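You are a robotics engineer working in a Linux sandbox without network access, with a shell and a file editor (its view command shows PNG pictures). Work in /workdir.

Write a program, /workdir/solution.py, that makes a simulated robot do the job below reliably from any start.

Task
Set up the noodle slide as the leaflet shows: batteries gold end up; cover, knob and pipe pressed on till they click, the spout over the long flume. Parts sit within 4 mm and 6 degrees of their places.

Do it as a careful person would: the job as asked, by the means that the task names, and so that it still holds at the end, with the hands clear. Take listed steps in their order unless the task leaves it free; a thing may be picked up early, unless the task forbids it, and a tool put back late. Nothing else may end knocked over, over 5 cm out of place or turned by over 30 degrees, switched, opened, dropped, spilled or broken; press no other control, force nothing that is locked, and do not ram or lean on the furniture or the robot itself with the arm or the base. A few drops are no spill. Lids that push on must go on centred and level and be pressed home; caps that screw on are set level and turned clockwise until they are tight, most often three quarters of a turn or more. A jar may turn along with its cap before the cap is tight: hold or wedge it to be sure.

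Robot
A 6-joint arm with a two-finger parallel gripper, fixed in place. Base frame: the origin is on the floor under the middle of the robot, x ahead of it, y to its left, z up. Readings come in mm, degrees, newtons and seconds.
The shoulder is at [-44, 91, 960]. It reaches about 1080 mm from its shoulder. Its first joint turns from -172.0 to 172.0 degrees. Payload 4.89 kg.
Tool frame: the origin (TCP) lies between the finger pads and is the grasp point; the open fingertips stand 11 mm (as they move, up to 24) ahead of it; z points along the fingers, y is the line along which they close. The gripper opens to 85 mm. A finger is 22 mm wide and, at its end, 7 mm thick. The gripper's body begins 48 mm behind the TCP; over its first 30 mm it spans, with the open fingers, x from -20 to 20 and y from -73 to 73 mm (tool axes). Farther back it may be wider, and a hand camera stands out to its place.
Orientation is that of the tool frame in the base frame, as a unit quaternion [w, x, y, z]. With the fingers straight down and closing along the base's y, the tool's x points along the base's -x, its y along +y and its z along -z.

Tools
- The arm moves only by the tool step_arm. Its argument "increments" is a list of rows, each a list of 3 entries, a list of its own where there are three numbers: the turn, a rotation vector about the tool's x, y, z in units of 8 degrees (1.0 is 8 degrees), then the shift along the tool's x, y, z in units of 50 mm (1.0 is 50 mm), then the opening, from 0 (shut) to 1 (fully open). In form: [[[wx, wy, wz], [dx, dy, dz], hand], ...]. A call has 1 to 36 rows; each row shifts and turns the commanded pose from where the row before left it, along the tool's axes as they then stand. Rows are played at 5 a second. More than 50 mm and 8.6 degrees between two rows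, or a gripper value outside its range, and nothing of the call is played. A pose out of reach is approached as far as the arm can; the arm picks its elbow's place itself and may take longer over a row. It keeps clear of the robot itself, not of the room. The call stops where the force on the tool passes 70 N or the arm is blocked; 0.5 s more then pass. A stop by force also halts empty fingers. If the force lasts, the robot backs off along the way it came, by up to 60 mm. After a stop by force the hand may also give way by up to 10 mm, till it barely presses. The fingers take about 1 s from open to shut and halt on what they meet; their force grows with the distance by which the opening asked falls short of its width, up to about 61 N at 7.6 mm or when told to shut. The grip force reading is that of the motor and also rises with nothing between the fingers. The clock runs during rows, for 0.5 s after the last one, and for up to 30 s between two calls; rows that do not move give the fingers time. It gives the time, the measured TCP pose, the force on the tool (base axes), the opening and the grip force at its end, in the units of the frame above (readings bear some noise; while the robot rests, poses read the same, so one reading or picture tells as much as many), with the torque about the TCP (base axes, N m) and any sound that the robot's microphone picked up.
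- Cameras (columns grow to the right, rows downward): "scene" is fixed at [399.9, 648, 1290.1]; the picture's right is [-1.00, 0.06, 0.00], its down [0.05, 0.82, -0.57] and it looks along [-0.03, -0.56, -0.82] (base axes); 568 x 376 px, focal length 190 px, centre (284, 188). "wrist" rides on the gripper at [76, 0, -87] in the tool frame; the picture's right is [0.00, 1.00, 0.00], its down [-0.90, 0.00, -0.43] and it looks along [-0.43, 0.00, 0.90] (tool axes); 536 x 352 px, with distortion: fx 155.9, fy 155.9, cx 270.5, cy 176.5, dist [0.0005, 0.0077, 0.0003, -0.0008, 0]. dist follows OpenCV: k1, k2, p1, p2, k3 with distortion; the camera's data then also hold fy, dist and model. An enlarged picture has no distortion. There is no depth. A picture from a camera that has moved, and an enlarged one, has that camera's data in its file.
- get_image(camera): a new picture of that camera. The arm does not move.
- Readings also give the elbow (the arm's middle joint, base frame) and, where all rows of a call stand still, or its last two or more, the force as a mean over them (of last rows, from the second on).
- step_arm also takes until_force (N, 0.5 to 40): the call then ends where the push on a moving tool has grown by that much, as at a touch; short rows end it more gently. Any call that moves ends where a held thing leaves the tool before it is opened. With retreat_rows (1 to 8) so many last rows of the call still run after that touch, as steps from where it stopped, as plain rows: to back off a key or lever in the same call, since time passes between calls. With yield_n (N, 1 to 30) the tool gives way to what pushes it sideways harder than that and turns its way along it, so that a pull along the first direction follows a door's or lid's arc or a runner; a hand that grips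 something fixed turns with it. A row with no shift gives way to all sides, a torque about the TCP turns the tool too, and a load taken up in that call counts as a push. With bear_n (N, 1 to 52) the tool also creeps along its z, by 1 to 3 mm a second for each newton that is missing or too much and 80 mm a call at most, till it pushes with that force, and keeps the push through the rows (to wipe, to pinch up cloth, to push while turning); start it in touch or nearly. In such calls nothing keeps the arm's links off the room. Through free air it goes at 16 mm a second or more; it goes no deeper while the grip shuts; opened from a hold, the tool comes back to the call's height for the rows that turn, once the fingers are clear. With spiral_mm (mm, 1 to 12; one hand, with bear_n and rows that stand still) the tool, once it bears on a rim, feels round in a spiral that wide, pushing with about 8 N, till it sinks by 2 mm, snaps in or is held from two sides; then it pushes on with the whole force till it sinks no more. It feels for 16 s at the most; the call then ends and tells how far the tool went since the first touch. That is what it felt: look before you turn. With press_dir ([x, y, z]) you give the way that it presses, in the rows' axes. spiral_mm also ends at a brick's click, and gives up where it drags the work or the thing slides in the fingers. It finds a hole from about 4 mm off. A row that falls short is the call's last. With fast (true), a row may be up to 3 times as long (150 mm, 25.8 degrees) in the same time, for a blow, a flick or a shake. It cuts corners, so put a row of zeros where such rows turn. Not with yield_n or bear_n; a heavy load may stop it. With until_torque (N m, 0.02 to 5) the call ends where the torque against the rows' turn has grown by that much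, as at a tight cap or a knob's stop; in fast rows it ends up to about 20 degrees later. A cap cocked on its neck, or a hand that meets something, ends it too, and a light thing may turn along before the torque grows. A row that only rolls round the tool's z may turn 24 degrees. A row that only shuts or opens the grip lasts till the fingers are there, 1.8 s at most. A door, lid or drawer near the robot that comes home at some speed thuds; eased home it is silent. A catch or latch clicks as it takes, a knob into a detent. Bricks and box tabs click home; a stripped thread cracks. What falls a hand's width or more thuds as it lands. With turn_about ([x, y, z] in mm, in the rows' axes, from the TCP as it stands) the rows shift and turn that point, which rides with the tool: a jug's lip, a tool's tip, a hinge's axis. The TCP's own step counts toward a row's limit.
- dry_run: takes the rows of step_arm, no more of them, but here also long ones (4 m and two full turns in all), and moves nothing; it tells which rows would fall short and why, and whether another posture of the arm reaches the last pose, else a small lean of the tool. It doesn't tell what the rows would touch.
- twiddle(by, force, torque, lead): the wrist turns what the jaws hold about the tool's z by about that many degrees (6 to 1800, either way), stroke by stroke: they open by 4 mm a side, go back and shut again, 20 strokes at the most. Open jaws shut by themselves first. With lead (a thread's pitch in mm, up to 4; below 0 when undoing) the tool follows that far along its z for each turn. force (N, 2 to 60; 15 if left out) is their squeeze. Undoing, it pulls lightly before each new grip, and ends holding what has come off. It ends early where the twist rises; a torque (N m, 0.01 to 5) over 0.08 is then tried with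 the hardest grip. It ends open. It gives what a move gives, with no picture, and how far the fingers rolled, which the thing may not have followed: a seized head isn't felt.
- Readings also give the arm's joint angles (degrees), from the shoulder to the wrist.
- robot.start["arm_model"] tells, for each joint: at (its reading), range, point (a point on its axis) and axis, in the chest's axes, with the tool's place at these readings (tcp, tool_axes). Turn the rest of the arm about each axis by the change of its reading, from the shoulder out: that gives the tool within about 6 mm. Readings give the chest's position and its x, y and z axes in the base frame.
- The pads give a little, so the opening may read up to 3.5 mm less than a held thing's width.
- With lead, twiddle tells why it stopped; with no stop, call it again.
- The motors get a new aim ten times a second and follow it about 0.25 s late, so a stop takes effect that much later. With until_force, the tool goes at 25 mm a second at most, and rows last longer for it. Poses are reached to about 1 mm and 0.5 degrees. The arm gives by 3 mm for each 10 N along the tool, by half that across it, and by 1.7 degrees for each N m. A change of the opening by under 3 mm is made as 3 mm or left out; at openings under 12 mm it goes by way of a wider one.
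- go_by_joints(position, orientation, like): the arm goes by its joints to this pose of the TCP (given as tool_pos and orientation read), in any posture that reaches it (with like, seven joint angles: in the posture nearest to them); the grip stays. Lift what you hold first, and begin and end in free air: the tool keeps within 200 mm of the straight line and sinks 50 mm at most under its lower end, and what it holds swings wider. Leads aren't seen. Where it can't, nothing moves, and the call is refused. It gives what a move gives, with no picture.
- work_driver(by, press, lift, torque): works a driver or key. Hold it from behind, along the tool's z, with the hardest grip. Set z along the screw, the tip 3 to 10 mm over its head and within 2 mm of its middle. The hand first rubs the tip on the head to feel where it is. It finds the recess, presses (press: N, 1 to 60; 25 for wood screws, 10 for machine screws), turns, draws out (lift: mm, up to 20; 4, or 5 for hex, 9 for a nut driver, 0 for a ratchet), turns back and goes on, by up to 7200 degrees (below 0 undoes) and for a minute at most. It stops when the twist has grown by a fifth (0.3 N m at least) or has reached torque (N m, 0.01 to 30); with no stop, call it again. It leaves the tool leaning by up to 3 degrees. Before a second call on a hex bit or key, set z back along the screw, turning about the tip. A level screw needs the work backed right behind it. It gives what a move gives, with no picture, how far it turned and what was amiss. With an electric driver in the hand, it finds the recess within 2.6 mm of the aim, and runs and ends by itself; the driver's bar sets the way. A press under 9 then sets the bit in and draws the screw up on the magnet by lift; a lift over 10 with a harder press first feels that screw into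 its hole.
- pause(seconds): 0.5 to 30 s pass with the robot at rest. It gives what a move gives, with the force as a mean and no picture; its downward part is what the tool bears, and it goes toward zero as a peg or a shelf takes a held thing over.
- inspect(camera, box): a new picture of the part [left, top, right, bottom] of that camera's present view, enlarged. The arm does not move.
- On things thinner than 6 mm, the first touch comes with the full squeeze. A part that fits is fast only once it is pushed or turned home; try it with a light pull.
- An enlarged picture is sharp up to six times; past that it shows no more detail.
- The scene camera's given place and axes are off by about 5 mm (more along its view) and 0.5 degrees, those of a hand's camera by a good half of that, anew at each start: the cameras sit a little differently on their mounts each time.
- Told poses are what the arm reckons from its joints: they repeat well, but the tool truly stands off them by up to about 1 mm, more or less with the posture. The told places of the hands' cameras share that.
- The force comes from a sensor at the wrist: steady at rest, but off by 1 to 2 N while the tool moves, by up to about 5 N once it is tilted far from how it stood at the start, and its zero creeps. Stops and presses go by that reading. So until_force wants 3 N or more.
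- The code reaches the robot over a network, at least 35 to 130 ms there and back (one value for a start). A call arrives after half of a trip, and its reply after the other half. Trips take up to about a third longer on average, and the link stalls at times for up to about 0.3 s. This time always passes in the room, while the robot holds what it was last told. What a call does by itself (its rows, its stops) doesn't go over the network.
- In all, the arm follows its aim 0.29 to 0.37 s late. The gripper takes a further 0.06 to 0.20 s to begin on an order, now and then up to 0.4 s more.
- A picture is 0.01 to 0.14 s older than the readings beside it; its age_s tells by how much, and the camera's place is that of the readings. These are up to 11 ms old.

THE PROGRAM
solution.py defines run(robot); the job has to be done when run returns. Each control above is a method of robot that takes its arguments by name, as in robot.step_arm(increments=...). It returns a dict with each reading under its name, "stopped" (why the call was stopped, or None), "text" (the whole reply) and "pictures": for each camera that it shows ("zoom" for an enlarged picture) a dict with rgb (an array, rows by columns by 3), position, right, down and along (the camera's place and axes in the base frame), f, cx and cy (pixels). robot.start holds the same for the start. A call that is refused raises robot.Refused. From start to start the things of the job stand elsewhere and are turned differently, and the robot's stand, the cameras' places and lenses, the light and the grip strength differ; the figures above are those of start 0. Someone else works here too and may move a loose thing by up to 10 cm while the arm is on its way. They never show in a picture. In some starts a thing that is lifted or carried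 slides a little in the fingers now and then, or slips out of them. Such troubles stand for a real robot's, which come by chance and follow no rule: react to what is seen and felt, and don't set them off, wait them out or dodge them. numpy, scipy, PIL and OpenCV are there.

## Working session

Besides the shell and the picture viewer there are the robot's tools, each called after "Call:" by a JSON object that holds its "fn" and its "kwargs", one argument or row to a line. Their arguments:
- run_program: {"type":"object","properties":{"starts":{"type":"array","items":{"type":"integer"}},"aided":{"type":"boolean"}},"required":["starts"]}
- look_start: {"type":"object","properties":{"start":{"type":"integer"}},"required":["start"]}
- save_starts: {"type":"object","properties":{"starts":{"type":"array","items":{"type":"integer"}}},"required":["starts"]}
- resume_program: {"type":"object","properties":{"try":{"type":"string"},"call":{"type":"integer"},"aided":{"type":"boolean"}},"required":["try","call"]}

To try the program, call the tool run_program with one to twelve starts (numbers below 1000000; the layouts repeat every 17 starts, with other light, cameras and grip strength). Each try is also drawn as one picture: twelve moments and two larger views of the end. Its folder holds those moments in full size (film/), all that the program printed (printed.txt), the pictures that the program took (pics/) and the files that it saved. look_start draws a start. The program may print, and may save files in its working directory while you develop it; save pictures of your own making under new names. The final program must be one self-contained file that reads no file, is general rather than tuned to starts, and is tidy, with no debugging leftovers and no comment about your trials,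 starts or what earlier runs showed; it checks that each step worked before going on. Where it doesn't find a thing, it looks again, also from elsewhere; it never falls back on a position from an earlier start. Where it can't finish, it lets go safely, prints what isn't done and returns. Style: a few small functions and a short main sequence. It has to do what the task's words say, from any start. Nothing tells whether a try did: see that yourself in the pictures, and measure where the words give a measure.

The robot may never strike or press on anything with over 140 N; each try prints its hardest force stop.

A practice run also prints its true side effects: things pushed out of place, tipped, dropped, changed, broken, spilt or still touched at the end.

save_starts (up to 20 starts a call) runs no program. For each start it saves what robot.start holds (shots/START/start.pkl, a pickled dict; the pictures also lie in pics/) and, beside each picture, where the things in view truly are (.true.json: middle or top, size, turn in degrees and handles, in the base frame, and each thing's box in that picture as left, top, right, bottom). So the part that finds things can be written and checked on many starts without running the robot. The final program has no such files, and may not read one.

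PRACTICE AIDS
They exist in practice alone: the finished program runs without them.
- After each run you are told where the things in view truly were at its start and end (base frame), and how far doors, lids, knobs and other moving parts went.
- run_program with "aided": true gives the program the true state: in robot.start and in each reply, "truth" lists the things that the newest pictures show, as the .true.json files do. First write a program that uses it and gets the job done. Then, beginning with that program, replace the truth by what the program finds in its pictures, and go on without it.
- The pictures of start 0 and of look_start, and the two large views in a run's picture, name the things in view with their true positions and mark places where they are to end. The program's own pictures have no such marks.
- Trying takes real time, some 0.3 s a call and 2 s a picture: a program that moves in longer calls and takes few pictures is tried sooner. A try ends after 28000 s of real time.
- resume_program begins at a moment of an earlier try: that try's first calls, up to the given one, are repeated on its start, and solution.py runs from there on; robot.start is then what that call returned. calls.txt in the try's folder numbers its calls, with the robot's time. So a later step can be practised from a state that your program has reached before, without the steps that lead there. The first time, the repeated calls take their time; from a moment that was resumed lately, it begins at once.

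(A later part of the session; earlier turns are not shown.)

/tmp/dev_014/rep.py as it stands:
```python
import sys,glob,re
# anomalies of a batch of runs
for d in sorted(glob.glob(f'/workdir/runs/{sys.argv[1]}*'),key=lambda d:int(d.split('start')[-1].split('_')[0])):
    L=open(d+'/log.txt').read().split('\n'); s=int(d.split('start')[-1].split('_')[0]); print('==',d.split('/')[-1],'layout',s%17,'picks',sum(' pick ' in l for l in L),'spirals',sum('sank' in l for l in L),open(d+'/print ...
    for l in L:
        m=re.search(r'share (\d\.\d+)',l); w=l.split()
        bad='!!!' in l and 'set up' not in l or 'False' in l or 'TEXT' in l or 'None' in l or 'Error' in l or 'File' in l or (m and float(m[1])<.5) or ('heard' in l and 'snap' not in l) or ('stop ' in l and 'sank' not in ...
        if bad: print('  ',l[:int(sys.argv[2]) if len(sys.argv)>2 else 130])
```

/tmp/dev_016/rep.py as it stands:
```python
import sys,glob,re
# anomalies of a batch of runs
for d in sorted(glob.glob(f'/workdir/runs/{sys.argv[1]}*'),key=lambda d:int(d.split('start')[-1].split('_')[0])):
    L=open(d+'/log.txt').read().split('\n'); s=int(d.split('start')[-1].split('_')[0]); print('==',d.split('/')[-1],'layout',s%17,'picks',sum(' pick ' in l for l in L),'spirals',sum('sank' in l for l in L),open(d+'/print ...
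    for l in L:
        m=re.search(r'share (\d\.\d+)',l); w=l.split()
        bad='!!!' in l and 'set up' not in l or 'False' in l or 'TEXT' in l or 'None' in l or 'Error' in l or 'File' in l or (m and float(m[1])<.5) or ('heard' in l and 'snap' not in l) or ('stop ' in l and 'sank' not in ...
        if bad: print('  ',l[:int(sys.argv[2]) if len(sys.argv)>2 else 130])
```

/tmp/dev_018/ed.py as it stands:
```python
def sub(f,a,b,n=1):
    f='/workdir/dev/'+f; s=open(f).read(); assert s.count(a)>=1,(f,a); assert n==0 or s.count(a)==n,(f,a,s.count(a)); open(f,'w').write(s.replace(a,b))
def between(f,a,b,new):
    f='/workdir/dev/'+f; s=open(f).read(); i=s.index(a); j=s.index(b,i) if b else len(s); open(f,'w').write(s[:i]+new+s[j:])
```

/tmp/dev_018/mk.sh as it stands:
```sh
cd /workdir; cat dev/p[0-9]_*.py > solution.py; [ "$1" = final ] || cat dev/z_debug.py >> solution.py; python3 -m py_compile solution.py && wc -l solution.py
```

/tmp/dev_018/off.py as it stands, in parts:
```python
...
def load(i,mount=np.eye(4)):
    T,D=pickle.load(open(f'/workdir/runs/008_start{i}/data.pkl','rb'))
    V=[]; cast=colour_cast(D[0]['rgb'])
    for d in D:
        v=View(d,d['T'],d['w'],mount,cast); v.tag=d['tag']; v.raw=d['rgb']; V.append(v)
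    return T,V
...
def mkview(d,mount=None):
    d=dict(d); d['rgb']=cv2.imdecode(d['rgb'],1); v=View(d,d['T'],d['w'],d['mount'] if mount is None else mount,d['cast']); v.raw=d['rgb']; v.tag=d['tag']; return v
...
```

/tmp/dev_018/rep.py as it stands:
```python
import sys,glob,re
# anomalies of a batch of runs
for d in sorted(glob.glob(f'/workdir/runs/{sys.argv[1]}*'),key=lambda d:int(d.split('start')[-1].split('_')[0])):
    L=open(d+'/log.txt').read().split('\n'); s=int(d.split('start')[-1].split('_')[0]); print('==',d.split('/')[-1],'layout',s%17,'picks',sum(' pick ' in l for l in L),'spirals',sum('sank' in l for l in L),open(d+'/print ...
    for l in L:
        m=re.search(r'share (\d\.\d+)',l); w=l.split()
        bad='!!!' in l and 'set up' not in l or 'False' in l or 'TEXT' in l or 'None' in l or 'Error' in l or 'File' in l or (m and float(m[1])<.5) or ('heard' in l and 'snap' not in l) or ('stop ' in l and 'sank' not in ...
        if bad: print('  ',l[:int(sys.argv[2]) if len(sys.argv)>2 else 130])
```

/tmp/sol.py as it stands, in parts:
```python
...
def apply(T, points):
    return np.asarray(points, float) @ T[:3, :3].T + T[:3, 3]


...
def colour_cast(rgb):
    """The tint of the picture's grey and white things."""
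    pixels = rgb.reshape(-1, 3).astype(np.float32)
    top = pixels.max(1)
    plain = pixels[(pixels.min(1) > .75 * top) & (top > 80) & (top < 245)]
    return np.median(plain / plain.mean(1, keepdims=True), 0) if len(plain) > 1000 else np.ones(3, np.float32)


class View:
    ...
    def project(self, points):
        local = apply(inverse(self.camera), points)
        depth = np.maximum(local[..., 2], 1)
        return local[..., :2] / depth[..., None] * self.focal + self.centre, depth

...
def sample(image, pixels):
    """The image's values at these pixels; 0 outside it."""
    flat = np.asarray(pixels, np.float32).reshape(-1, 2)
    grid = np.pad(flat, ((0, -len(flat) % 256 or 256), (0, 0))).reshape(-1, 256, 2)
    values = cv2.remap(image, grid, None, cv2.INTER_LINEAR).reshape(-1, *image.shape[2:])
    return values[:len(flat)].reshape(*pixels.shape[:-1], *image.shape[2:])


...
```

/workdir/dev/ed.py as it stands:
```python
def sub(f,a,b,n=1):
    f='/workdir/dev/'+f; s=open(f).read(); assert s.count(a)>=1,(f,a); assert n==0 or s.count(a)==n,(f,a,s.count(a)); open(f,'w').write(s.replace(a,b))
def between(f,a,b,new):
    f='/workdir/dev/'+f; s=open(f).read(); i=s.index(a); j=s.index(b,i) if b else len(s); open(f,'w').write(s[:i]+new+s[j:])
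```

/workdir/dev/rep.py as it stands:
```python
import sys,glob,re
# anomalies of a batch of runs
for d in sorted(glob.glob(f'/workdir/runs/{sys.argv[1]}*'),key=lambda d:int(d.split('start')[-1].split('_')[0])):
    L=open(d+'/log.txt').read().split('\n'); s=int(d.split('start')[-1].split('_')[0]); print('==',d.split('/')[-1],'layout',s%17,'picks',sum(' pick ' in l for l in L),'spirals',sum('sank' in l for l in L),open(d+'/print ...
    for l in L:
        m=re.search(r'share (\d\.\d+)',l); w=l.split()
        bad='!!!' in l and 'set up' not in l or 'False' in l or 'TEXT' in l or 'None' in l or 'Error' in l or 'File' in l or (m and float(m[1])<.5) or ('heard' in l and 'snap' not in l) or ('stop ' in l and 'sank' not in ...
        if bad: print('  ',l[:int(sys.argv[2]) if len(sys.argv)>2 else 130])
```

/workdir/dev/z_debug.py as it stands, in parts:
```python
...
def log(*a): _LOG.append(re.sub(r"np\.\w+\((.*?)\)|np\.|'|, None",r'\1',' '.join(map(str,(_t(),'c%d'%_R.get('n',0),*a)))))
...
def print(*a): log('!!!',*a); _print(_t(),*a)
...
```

View /workdir/v.png

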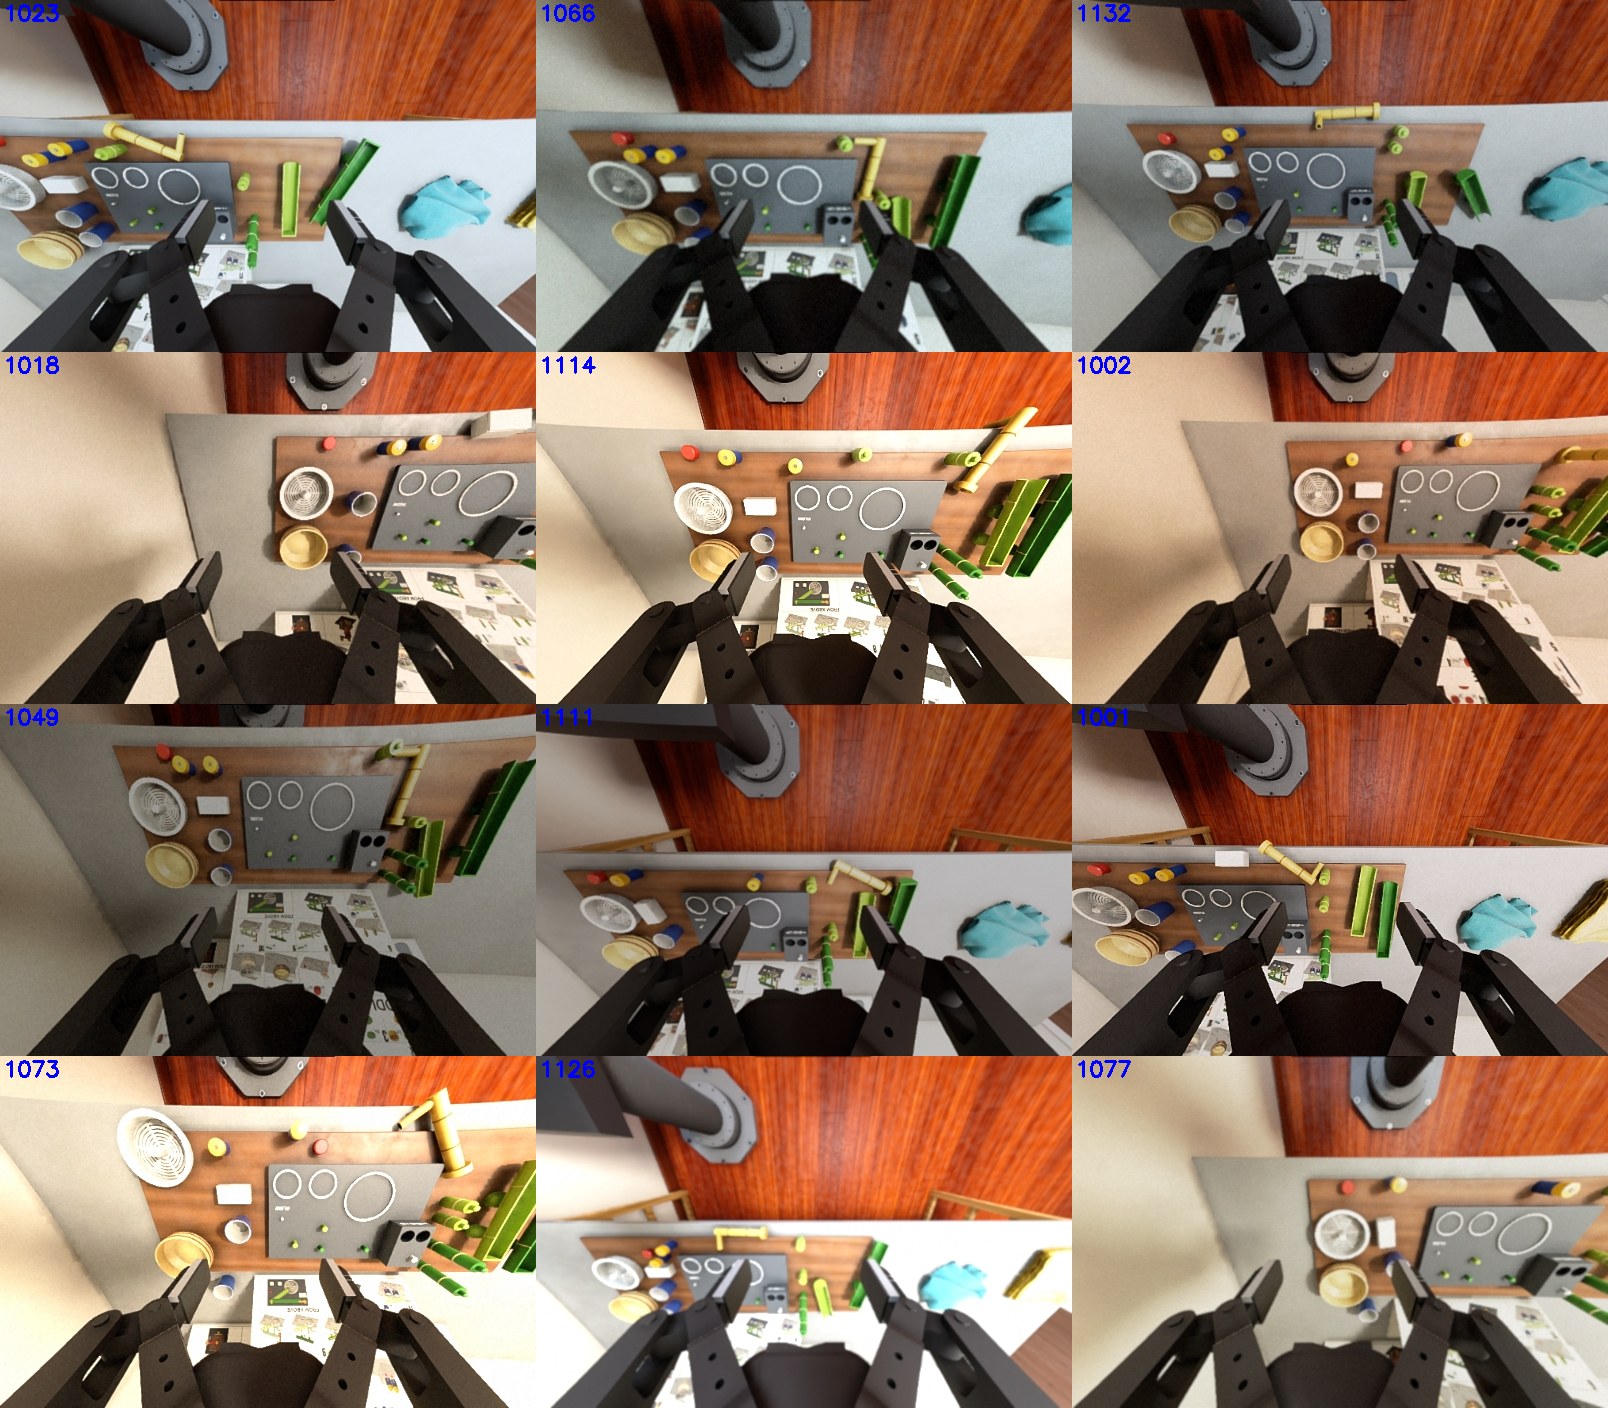

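```bash
cd /workdir/dev; export OMP_NUM_THREADS=1; cat > t_cast.py <<'E'
exec(open('/workdir/dev/off.py').read())
F=pickle.load(open('/tmp/first.pkl','rb'))
def cast2(rgb,q=.7):
    pixels = cv2.blur(rgb.astype(np.float32),(3,3)).reshape(-1, 3)
    pixels = pixels[(pixels.max(1) > 60) & (pixels.max(1) < 245)]
    tints, cast = pixels / pixels.mean(1, keepdims=True), 1
    for _ in range(4):
        off = np.ptp(tints / cast, axis=1)
        cast = np.median(tints[off <= np.quantile(off, 1-q)], 0)
    return cast
R=[]
for s,(run,d,base) in sorted(F.items()):
    v=mkview(d)
    g=np.stack(np.meshgrid(np.linspace(-90,160,26),np.linspace(0,100,11),[16.]),-1).reshape(-1,3)
    px=sample(v.rgb,v.project(apply(base,g))[0]); pl=np.median(px/px.mean(1,keepdims=True),0)/(0.966,1.001,1.037)
    R.append((s,pl,colour_cast(v.raw),cast2(v.raw),cast2(v.raw,.6),cast2(v.raw,.8)))
for k in (2,3,4,5):
    e=np.array([np.log(r[k][0]/r[k][2]/(r[1][0]/r[1][2])) for r in R]); o=np.argsort(e)
    print(k,np.quantile(e,[0,.1,.5,.9,1]).round(3),[R[i][0] for i in o[:3]],[R[i][0] for i in o[-3:]])
print([r for r in R if r[0]==93])
E
python3 t_cast.py
```

```text
2 [-0.486 -0.032  0.004  0.039  0.073] [93, 66, 71] [84, 78, 98]
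3 [-0.079 -0.062 -0.015  0.037  0.062] [66, 37, 71] [84, 98, 78]
4 [-0.075 -0.051 -0.006  0.039  0.062] [66, 37, 71] [85, 84, 78]
5 [-0.082 -0.071 -0.056  0.033  0.084] [66, 37, 93] [88, 98, 78]
[(93, array([1.27447886, 0.95441369, 0.78407807]), array([1., 1., 1.], dtype=float32), array([1.2361898, 0.9588835, 0.8029762], dtype=float32), array([1.257859 , 0.9595861, 0.7818224], dtype=float32), array([1.2289289 , 0.95694536, 0.81389666], dtype=float32))]
```

```bash
cd /workdir; python3 dev/rep.py 022 200 | head -70
```

```text
== 022_start84 layout 16 picks 15 spirals 2 cpu 242, 184 pictures
== 022_start85 layout 0 picks 16 spirals 1 cpu 241, 189 pictures
== 022_start87 layout 2 picks 17 spirals 1 cpu 258, 203 pictures
    192 c73 !!! battery: the battery has moved
    204 c79 !!! battery: the battery isnt where it was
    979 c437 locate (pipe, share 0.09, [260.2, 94.9]) [6s v153]
   1217 c534 locate (cup, share 0.35, [321.2, 0.0]) [6s v182]
   1239 c540    stop stopped in row 5: the held thing left the tool; the commanded pose is now the measured one 
   1239 c540 !!! cup: the arm stopped in row 5: the held thing left the tool; the commanded pose is now the measured one
   1270 c555 locate (cup, share 0.04, [312.4, 0.0]) [6s v189]
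== 022_start88 layout 3 picks 16 spirals 1 cpu 237, 189 pictures
== 022_start90 layout 5 picks 18 spirals 1 cpu 281, 200 pictures
== 022_start91 layout 6 picks 17 spirals 2 cpu 254, 196 pictures
    644 c287    stop stopped in row 6: the held thing left the tool; the commanded pose is now the measured one 
    644 c287 !!! short pillar: the arm stopped in row 6: the held thing left the tool; the commanded pose is now the measured one
   1000 c435 locate (pipe, share 0.22, [305.8, 94.9]) [7s v153]
== 022_start92 layout 7 picks 17 spirals 2 cpu 259, 196 pictures
   1234 c537    stop stopped in row 6: the held thing left the tool; the commanded pose is now the measured one 
   1234 c537 !!! cup: the arm stopped in row 6: the held thing left the tool; the commanded pose is now the measured one
== 022_start93 layout 8 picks 0 spirals 0 cpu 7, 5 pictures
     23 c12 !!! Stopped, as the base isnt to be seen. Not done: battery, battery, cover, knob, basin, strainer, short pillar, short pillar, tall pillar, tall pillar, short flume, long flume, pipe, cup, c
== 022_start96 layout 11 picks 16 spirals 2 cpu 251, 191 pictures
== 022_start98 layout 13 picks 16 spirals 3 cpu 241, 189 pictures
== 022_start99 layout 14 picks 16 spirals 2 cpu 244, 192 pictures
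    912 c411 !!! pipe: the pipe isnt where it was
== 022_start154 layout 1 picks 23 spirals 1 cpu 338, 236 pictures
    144 c51 !!! battery: the fingers missed the battery
    156 c57 !!! battery: the battery isnt where it was
    254 c96    stop stopped in row 36: the held thing left the tool; the commanded pose is now the measured one 
    254 c96 !!! battery: the arm stopped in row 36: the held thing left the tool; the commanded pose is now the measured one
    286 c111 locate (battery, share 0.01, [58.7, 90.7]) [4s v42]
    597 c241 locate (knob, share 0.47, [141.8, 90.7]) [6s v81]
   1505 c625    stop stopped in row 5: the held thing left the tool; the commanded pose is now the measured one 
   1505 c625 !!! cup: the arm stopped in row 5: the held thing left the tool; the commanded pose is now the measured one
```

```bash
cd /workdir/dev; export OMP_NUM_THREADS=1; cat > t_cast.py <<'E'
exec(open('/workdir/dev/off.py').read())
F=pickle.load(open('/tmp/first.pkl','rb'))
def cast2(rgb,q=.15,thr=.8):
    pixels = cv2.blur(rgb.astype(np.float32),(3,3)).reshape(-1, 3)
    pixels = pixels[(pixels.max(1) > 60) & (pixels.max(1) < 245)]
    tints = pixels / pixels.mean(1, keepdims=True)
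    spread=np.ptp(tints,axis=1)
    palest=np.median(tints[spread<=np.quantile(spread,q)],0)
    return np.median(tints[np.ptp(tints/palest,axis=1)<thr],0)
R=[]
for s,(run,d,base) in sorted(F.items()):
    v=mkview(d)
    g=np.stack(np.meshgrid(np.linspace(-90,160,26),np.linspace(0,100,11),[16.]),-1).reshape(-1,3)
    px=sample(v.rgb,v.project(apply(base,g))[0]); pl=np.median(px/px.mean(1,keepdims=True),0)/(0.966,1.001,1.037)
    R.append((s,pl,colour_cast(v.raw),cast2(v.raw,.15,.25),cast2(v.raw,.15,.2),cast2(v.raw,.1,.3),cast2((v.raw*1.7).clip(0,255),.15,.25),cast2((v.raw*.55).clip(0,255),.15,.25)))
for k in (2,3,4,5,6,7):
    e=np.array([np.log(r[k][0]/r[k][2]/(r[1][0]/r[1][2])) for r in R]); o=np.argsort(e)
    print(k,np.quantile(e,[0,.1,.5,.9,1]).round(3),[R[i][0] for i in o[:3]],[R[i][0] for i in o[-3:]], 'vs old',np.quantile([np.abs(r[k]-r[2]).max() for r in R if r[0]!=93],[.5,.9,1]).round(3))
print([r for r in R if r[0]==93])
E
python3 t_cast.py
```

```text
2 [-0.486 -0.032  0.004  0.039  0.073] [93, 66, 71] [84, 78, 98] vs old [0. 0. 0.]
3 [-0.052 -0.026  0.005  0.04   0.062] [66, 65, 44] [98, 84, 78] vs old [0.001 0.003 0.014]
4 [-0.059 -0.031  0.001  0.037  0.059] [66, 44, 71] [84, 98, 78] vs old [0.001 0.004 0.011]
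5 [-0.049 -0.025  0.009  0.042  0.066] [66, 65, 71] [84, 98, 78] vs old [0.002 0.006 0.016]
6 [-0.065 -0.052 -0.025  0.063  0.121] [93, 65, 87] [78, 98, 43] vs old [0.015 0.027 0.04 ]
7 [-0.053 -0.032  0.     0.036  0.058] [65, 66, 87] [98, 84, 78] vs old [0.002 0.008 0.027]
[(93, array([1.27447886, 0.95441369, 0.78407807]), array([1., 1., 1.], dtype=float32), array([1.2587413, 0.9588608, 0.7807266], dtype=float32), array([1.2573012 , 0.95907474, 0.7821532 ], dtype=float32), array([1.2605313 , 0.95863384, 0.7791293 ], dtype=float32), array([1.2337308 , 0.95603156, 0.8102583 ], dtype=float32), array([1.2514093, 0.9601287, 0.7870676], dtype=float32))]
```

```bash
cd /workdir/dev; export OMP_NUM_THREADS=1; cp -r /workdir/dev /tmp/dev_022; python3 - <<'E'
from ed import *
between('p4_vision.py','def colour_cast(rgb):','class View:','''def colour_cast(rgb):
    """The tint of the picture's grey and white things: those that are tinted much like its palest ones."""
    pixels = cv2.blur(rgb.astype(np.float32), (3, 3)).reshape(-1, 3)
    pixels = pixels[(pixels.max(1) > 60) & (pixels.max(1) < 245)]
    tints = pixels / pixels.mean(1, keepdims=True)
    palest = np.median(tints[np.argsort(np.ptp(tints, axis=1))[:len(tints) // 7]], 0)
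    return np.median(tints[np.ptp(tints / palest, axis=1) < .25], 0)


''')
E
sed -n 22,38p p4_vision.py; sh mk.sh; python3 t_cast.py | head -1
```

```text
    return np.stack([plain, white, hued(-10, 9, 4, .28), np.maximum(gold, glare), np.maximum(lime, glare * .6),
                     hued(90, 130, 10, .15), blue, np.maximum(blue, white), hued(14, 30, 6, .1)])


def colour_cast(rgb):
    """The tint of the picture's grey and white things: those that are tinted much like its palest ones."""
    pixels = cv2.blur(rgb.astype(np.float32), (3, 3)).reshape(-1, 3)
    pixels = pixels[(pixels.max(1) > 60) & (pixels.max(1) < 245)]
    tints = pixels / pixels.mean(1, keepdims=True)
    palest = np.median(tints[np.argsort(np.ptp(tints, axis=1))[:len(tints) // 7]], 0)
    return np.median(tints[np.ptp(tints / palest, axis=1) < .25], 0)


class View:
    """An enlarged picture of the hand's camera, with the hand as it stood."""

    def __init__(self, picture, tool, opening, mount, cast):
1833 solution.py
2 [-0.052 -0.026  0.005  0.04   0.062] [66, 65, 44] [98, 84, 78] vs old [0. 0. 0.]
```

```bash
cd /workdir; ls runs | tail -5; wc -l solution.py; grep -n "palest" solution.py
```

```text
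022_start92
022_start93
022_start96
022_start98
022_start99
1833 solution.py
471:    """The tint of the picture's grey and white things: those that are tinted much like its palest ones."""
475:    palest = np.median(tints[np.argsort(np.ptp(tints, axis=1))[:len(tints) // 7]], 0)
476:    return np.median(tints[np.ptp(tints / palest, axis=1) < .25], 0)
```

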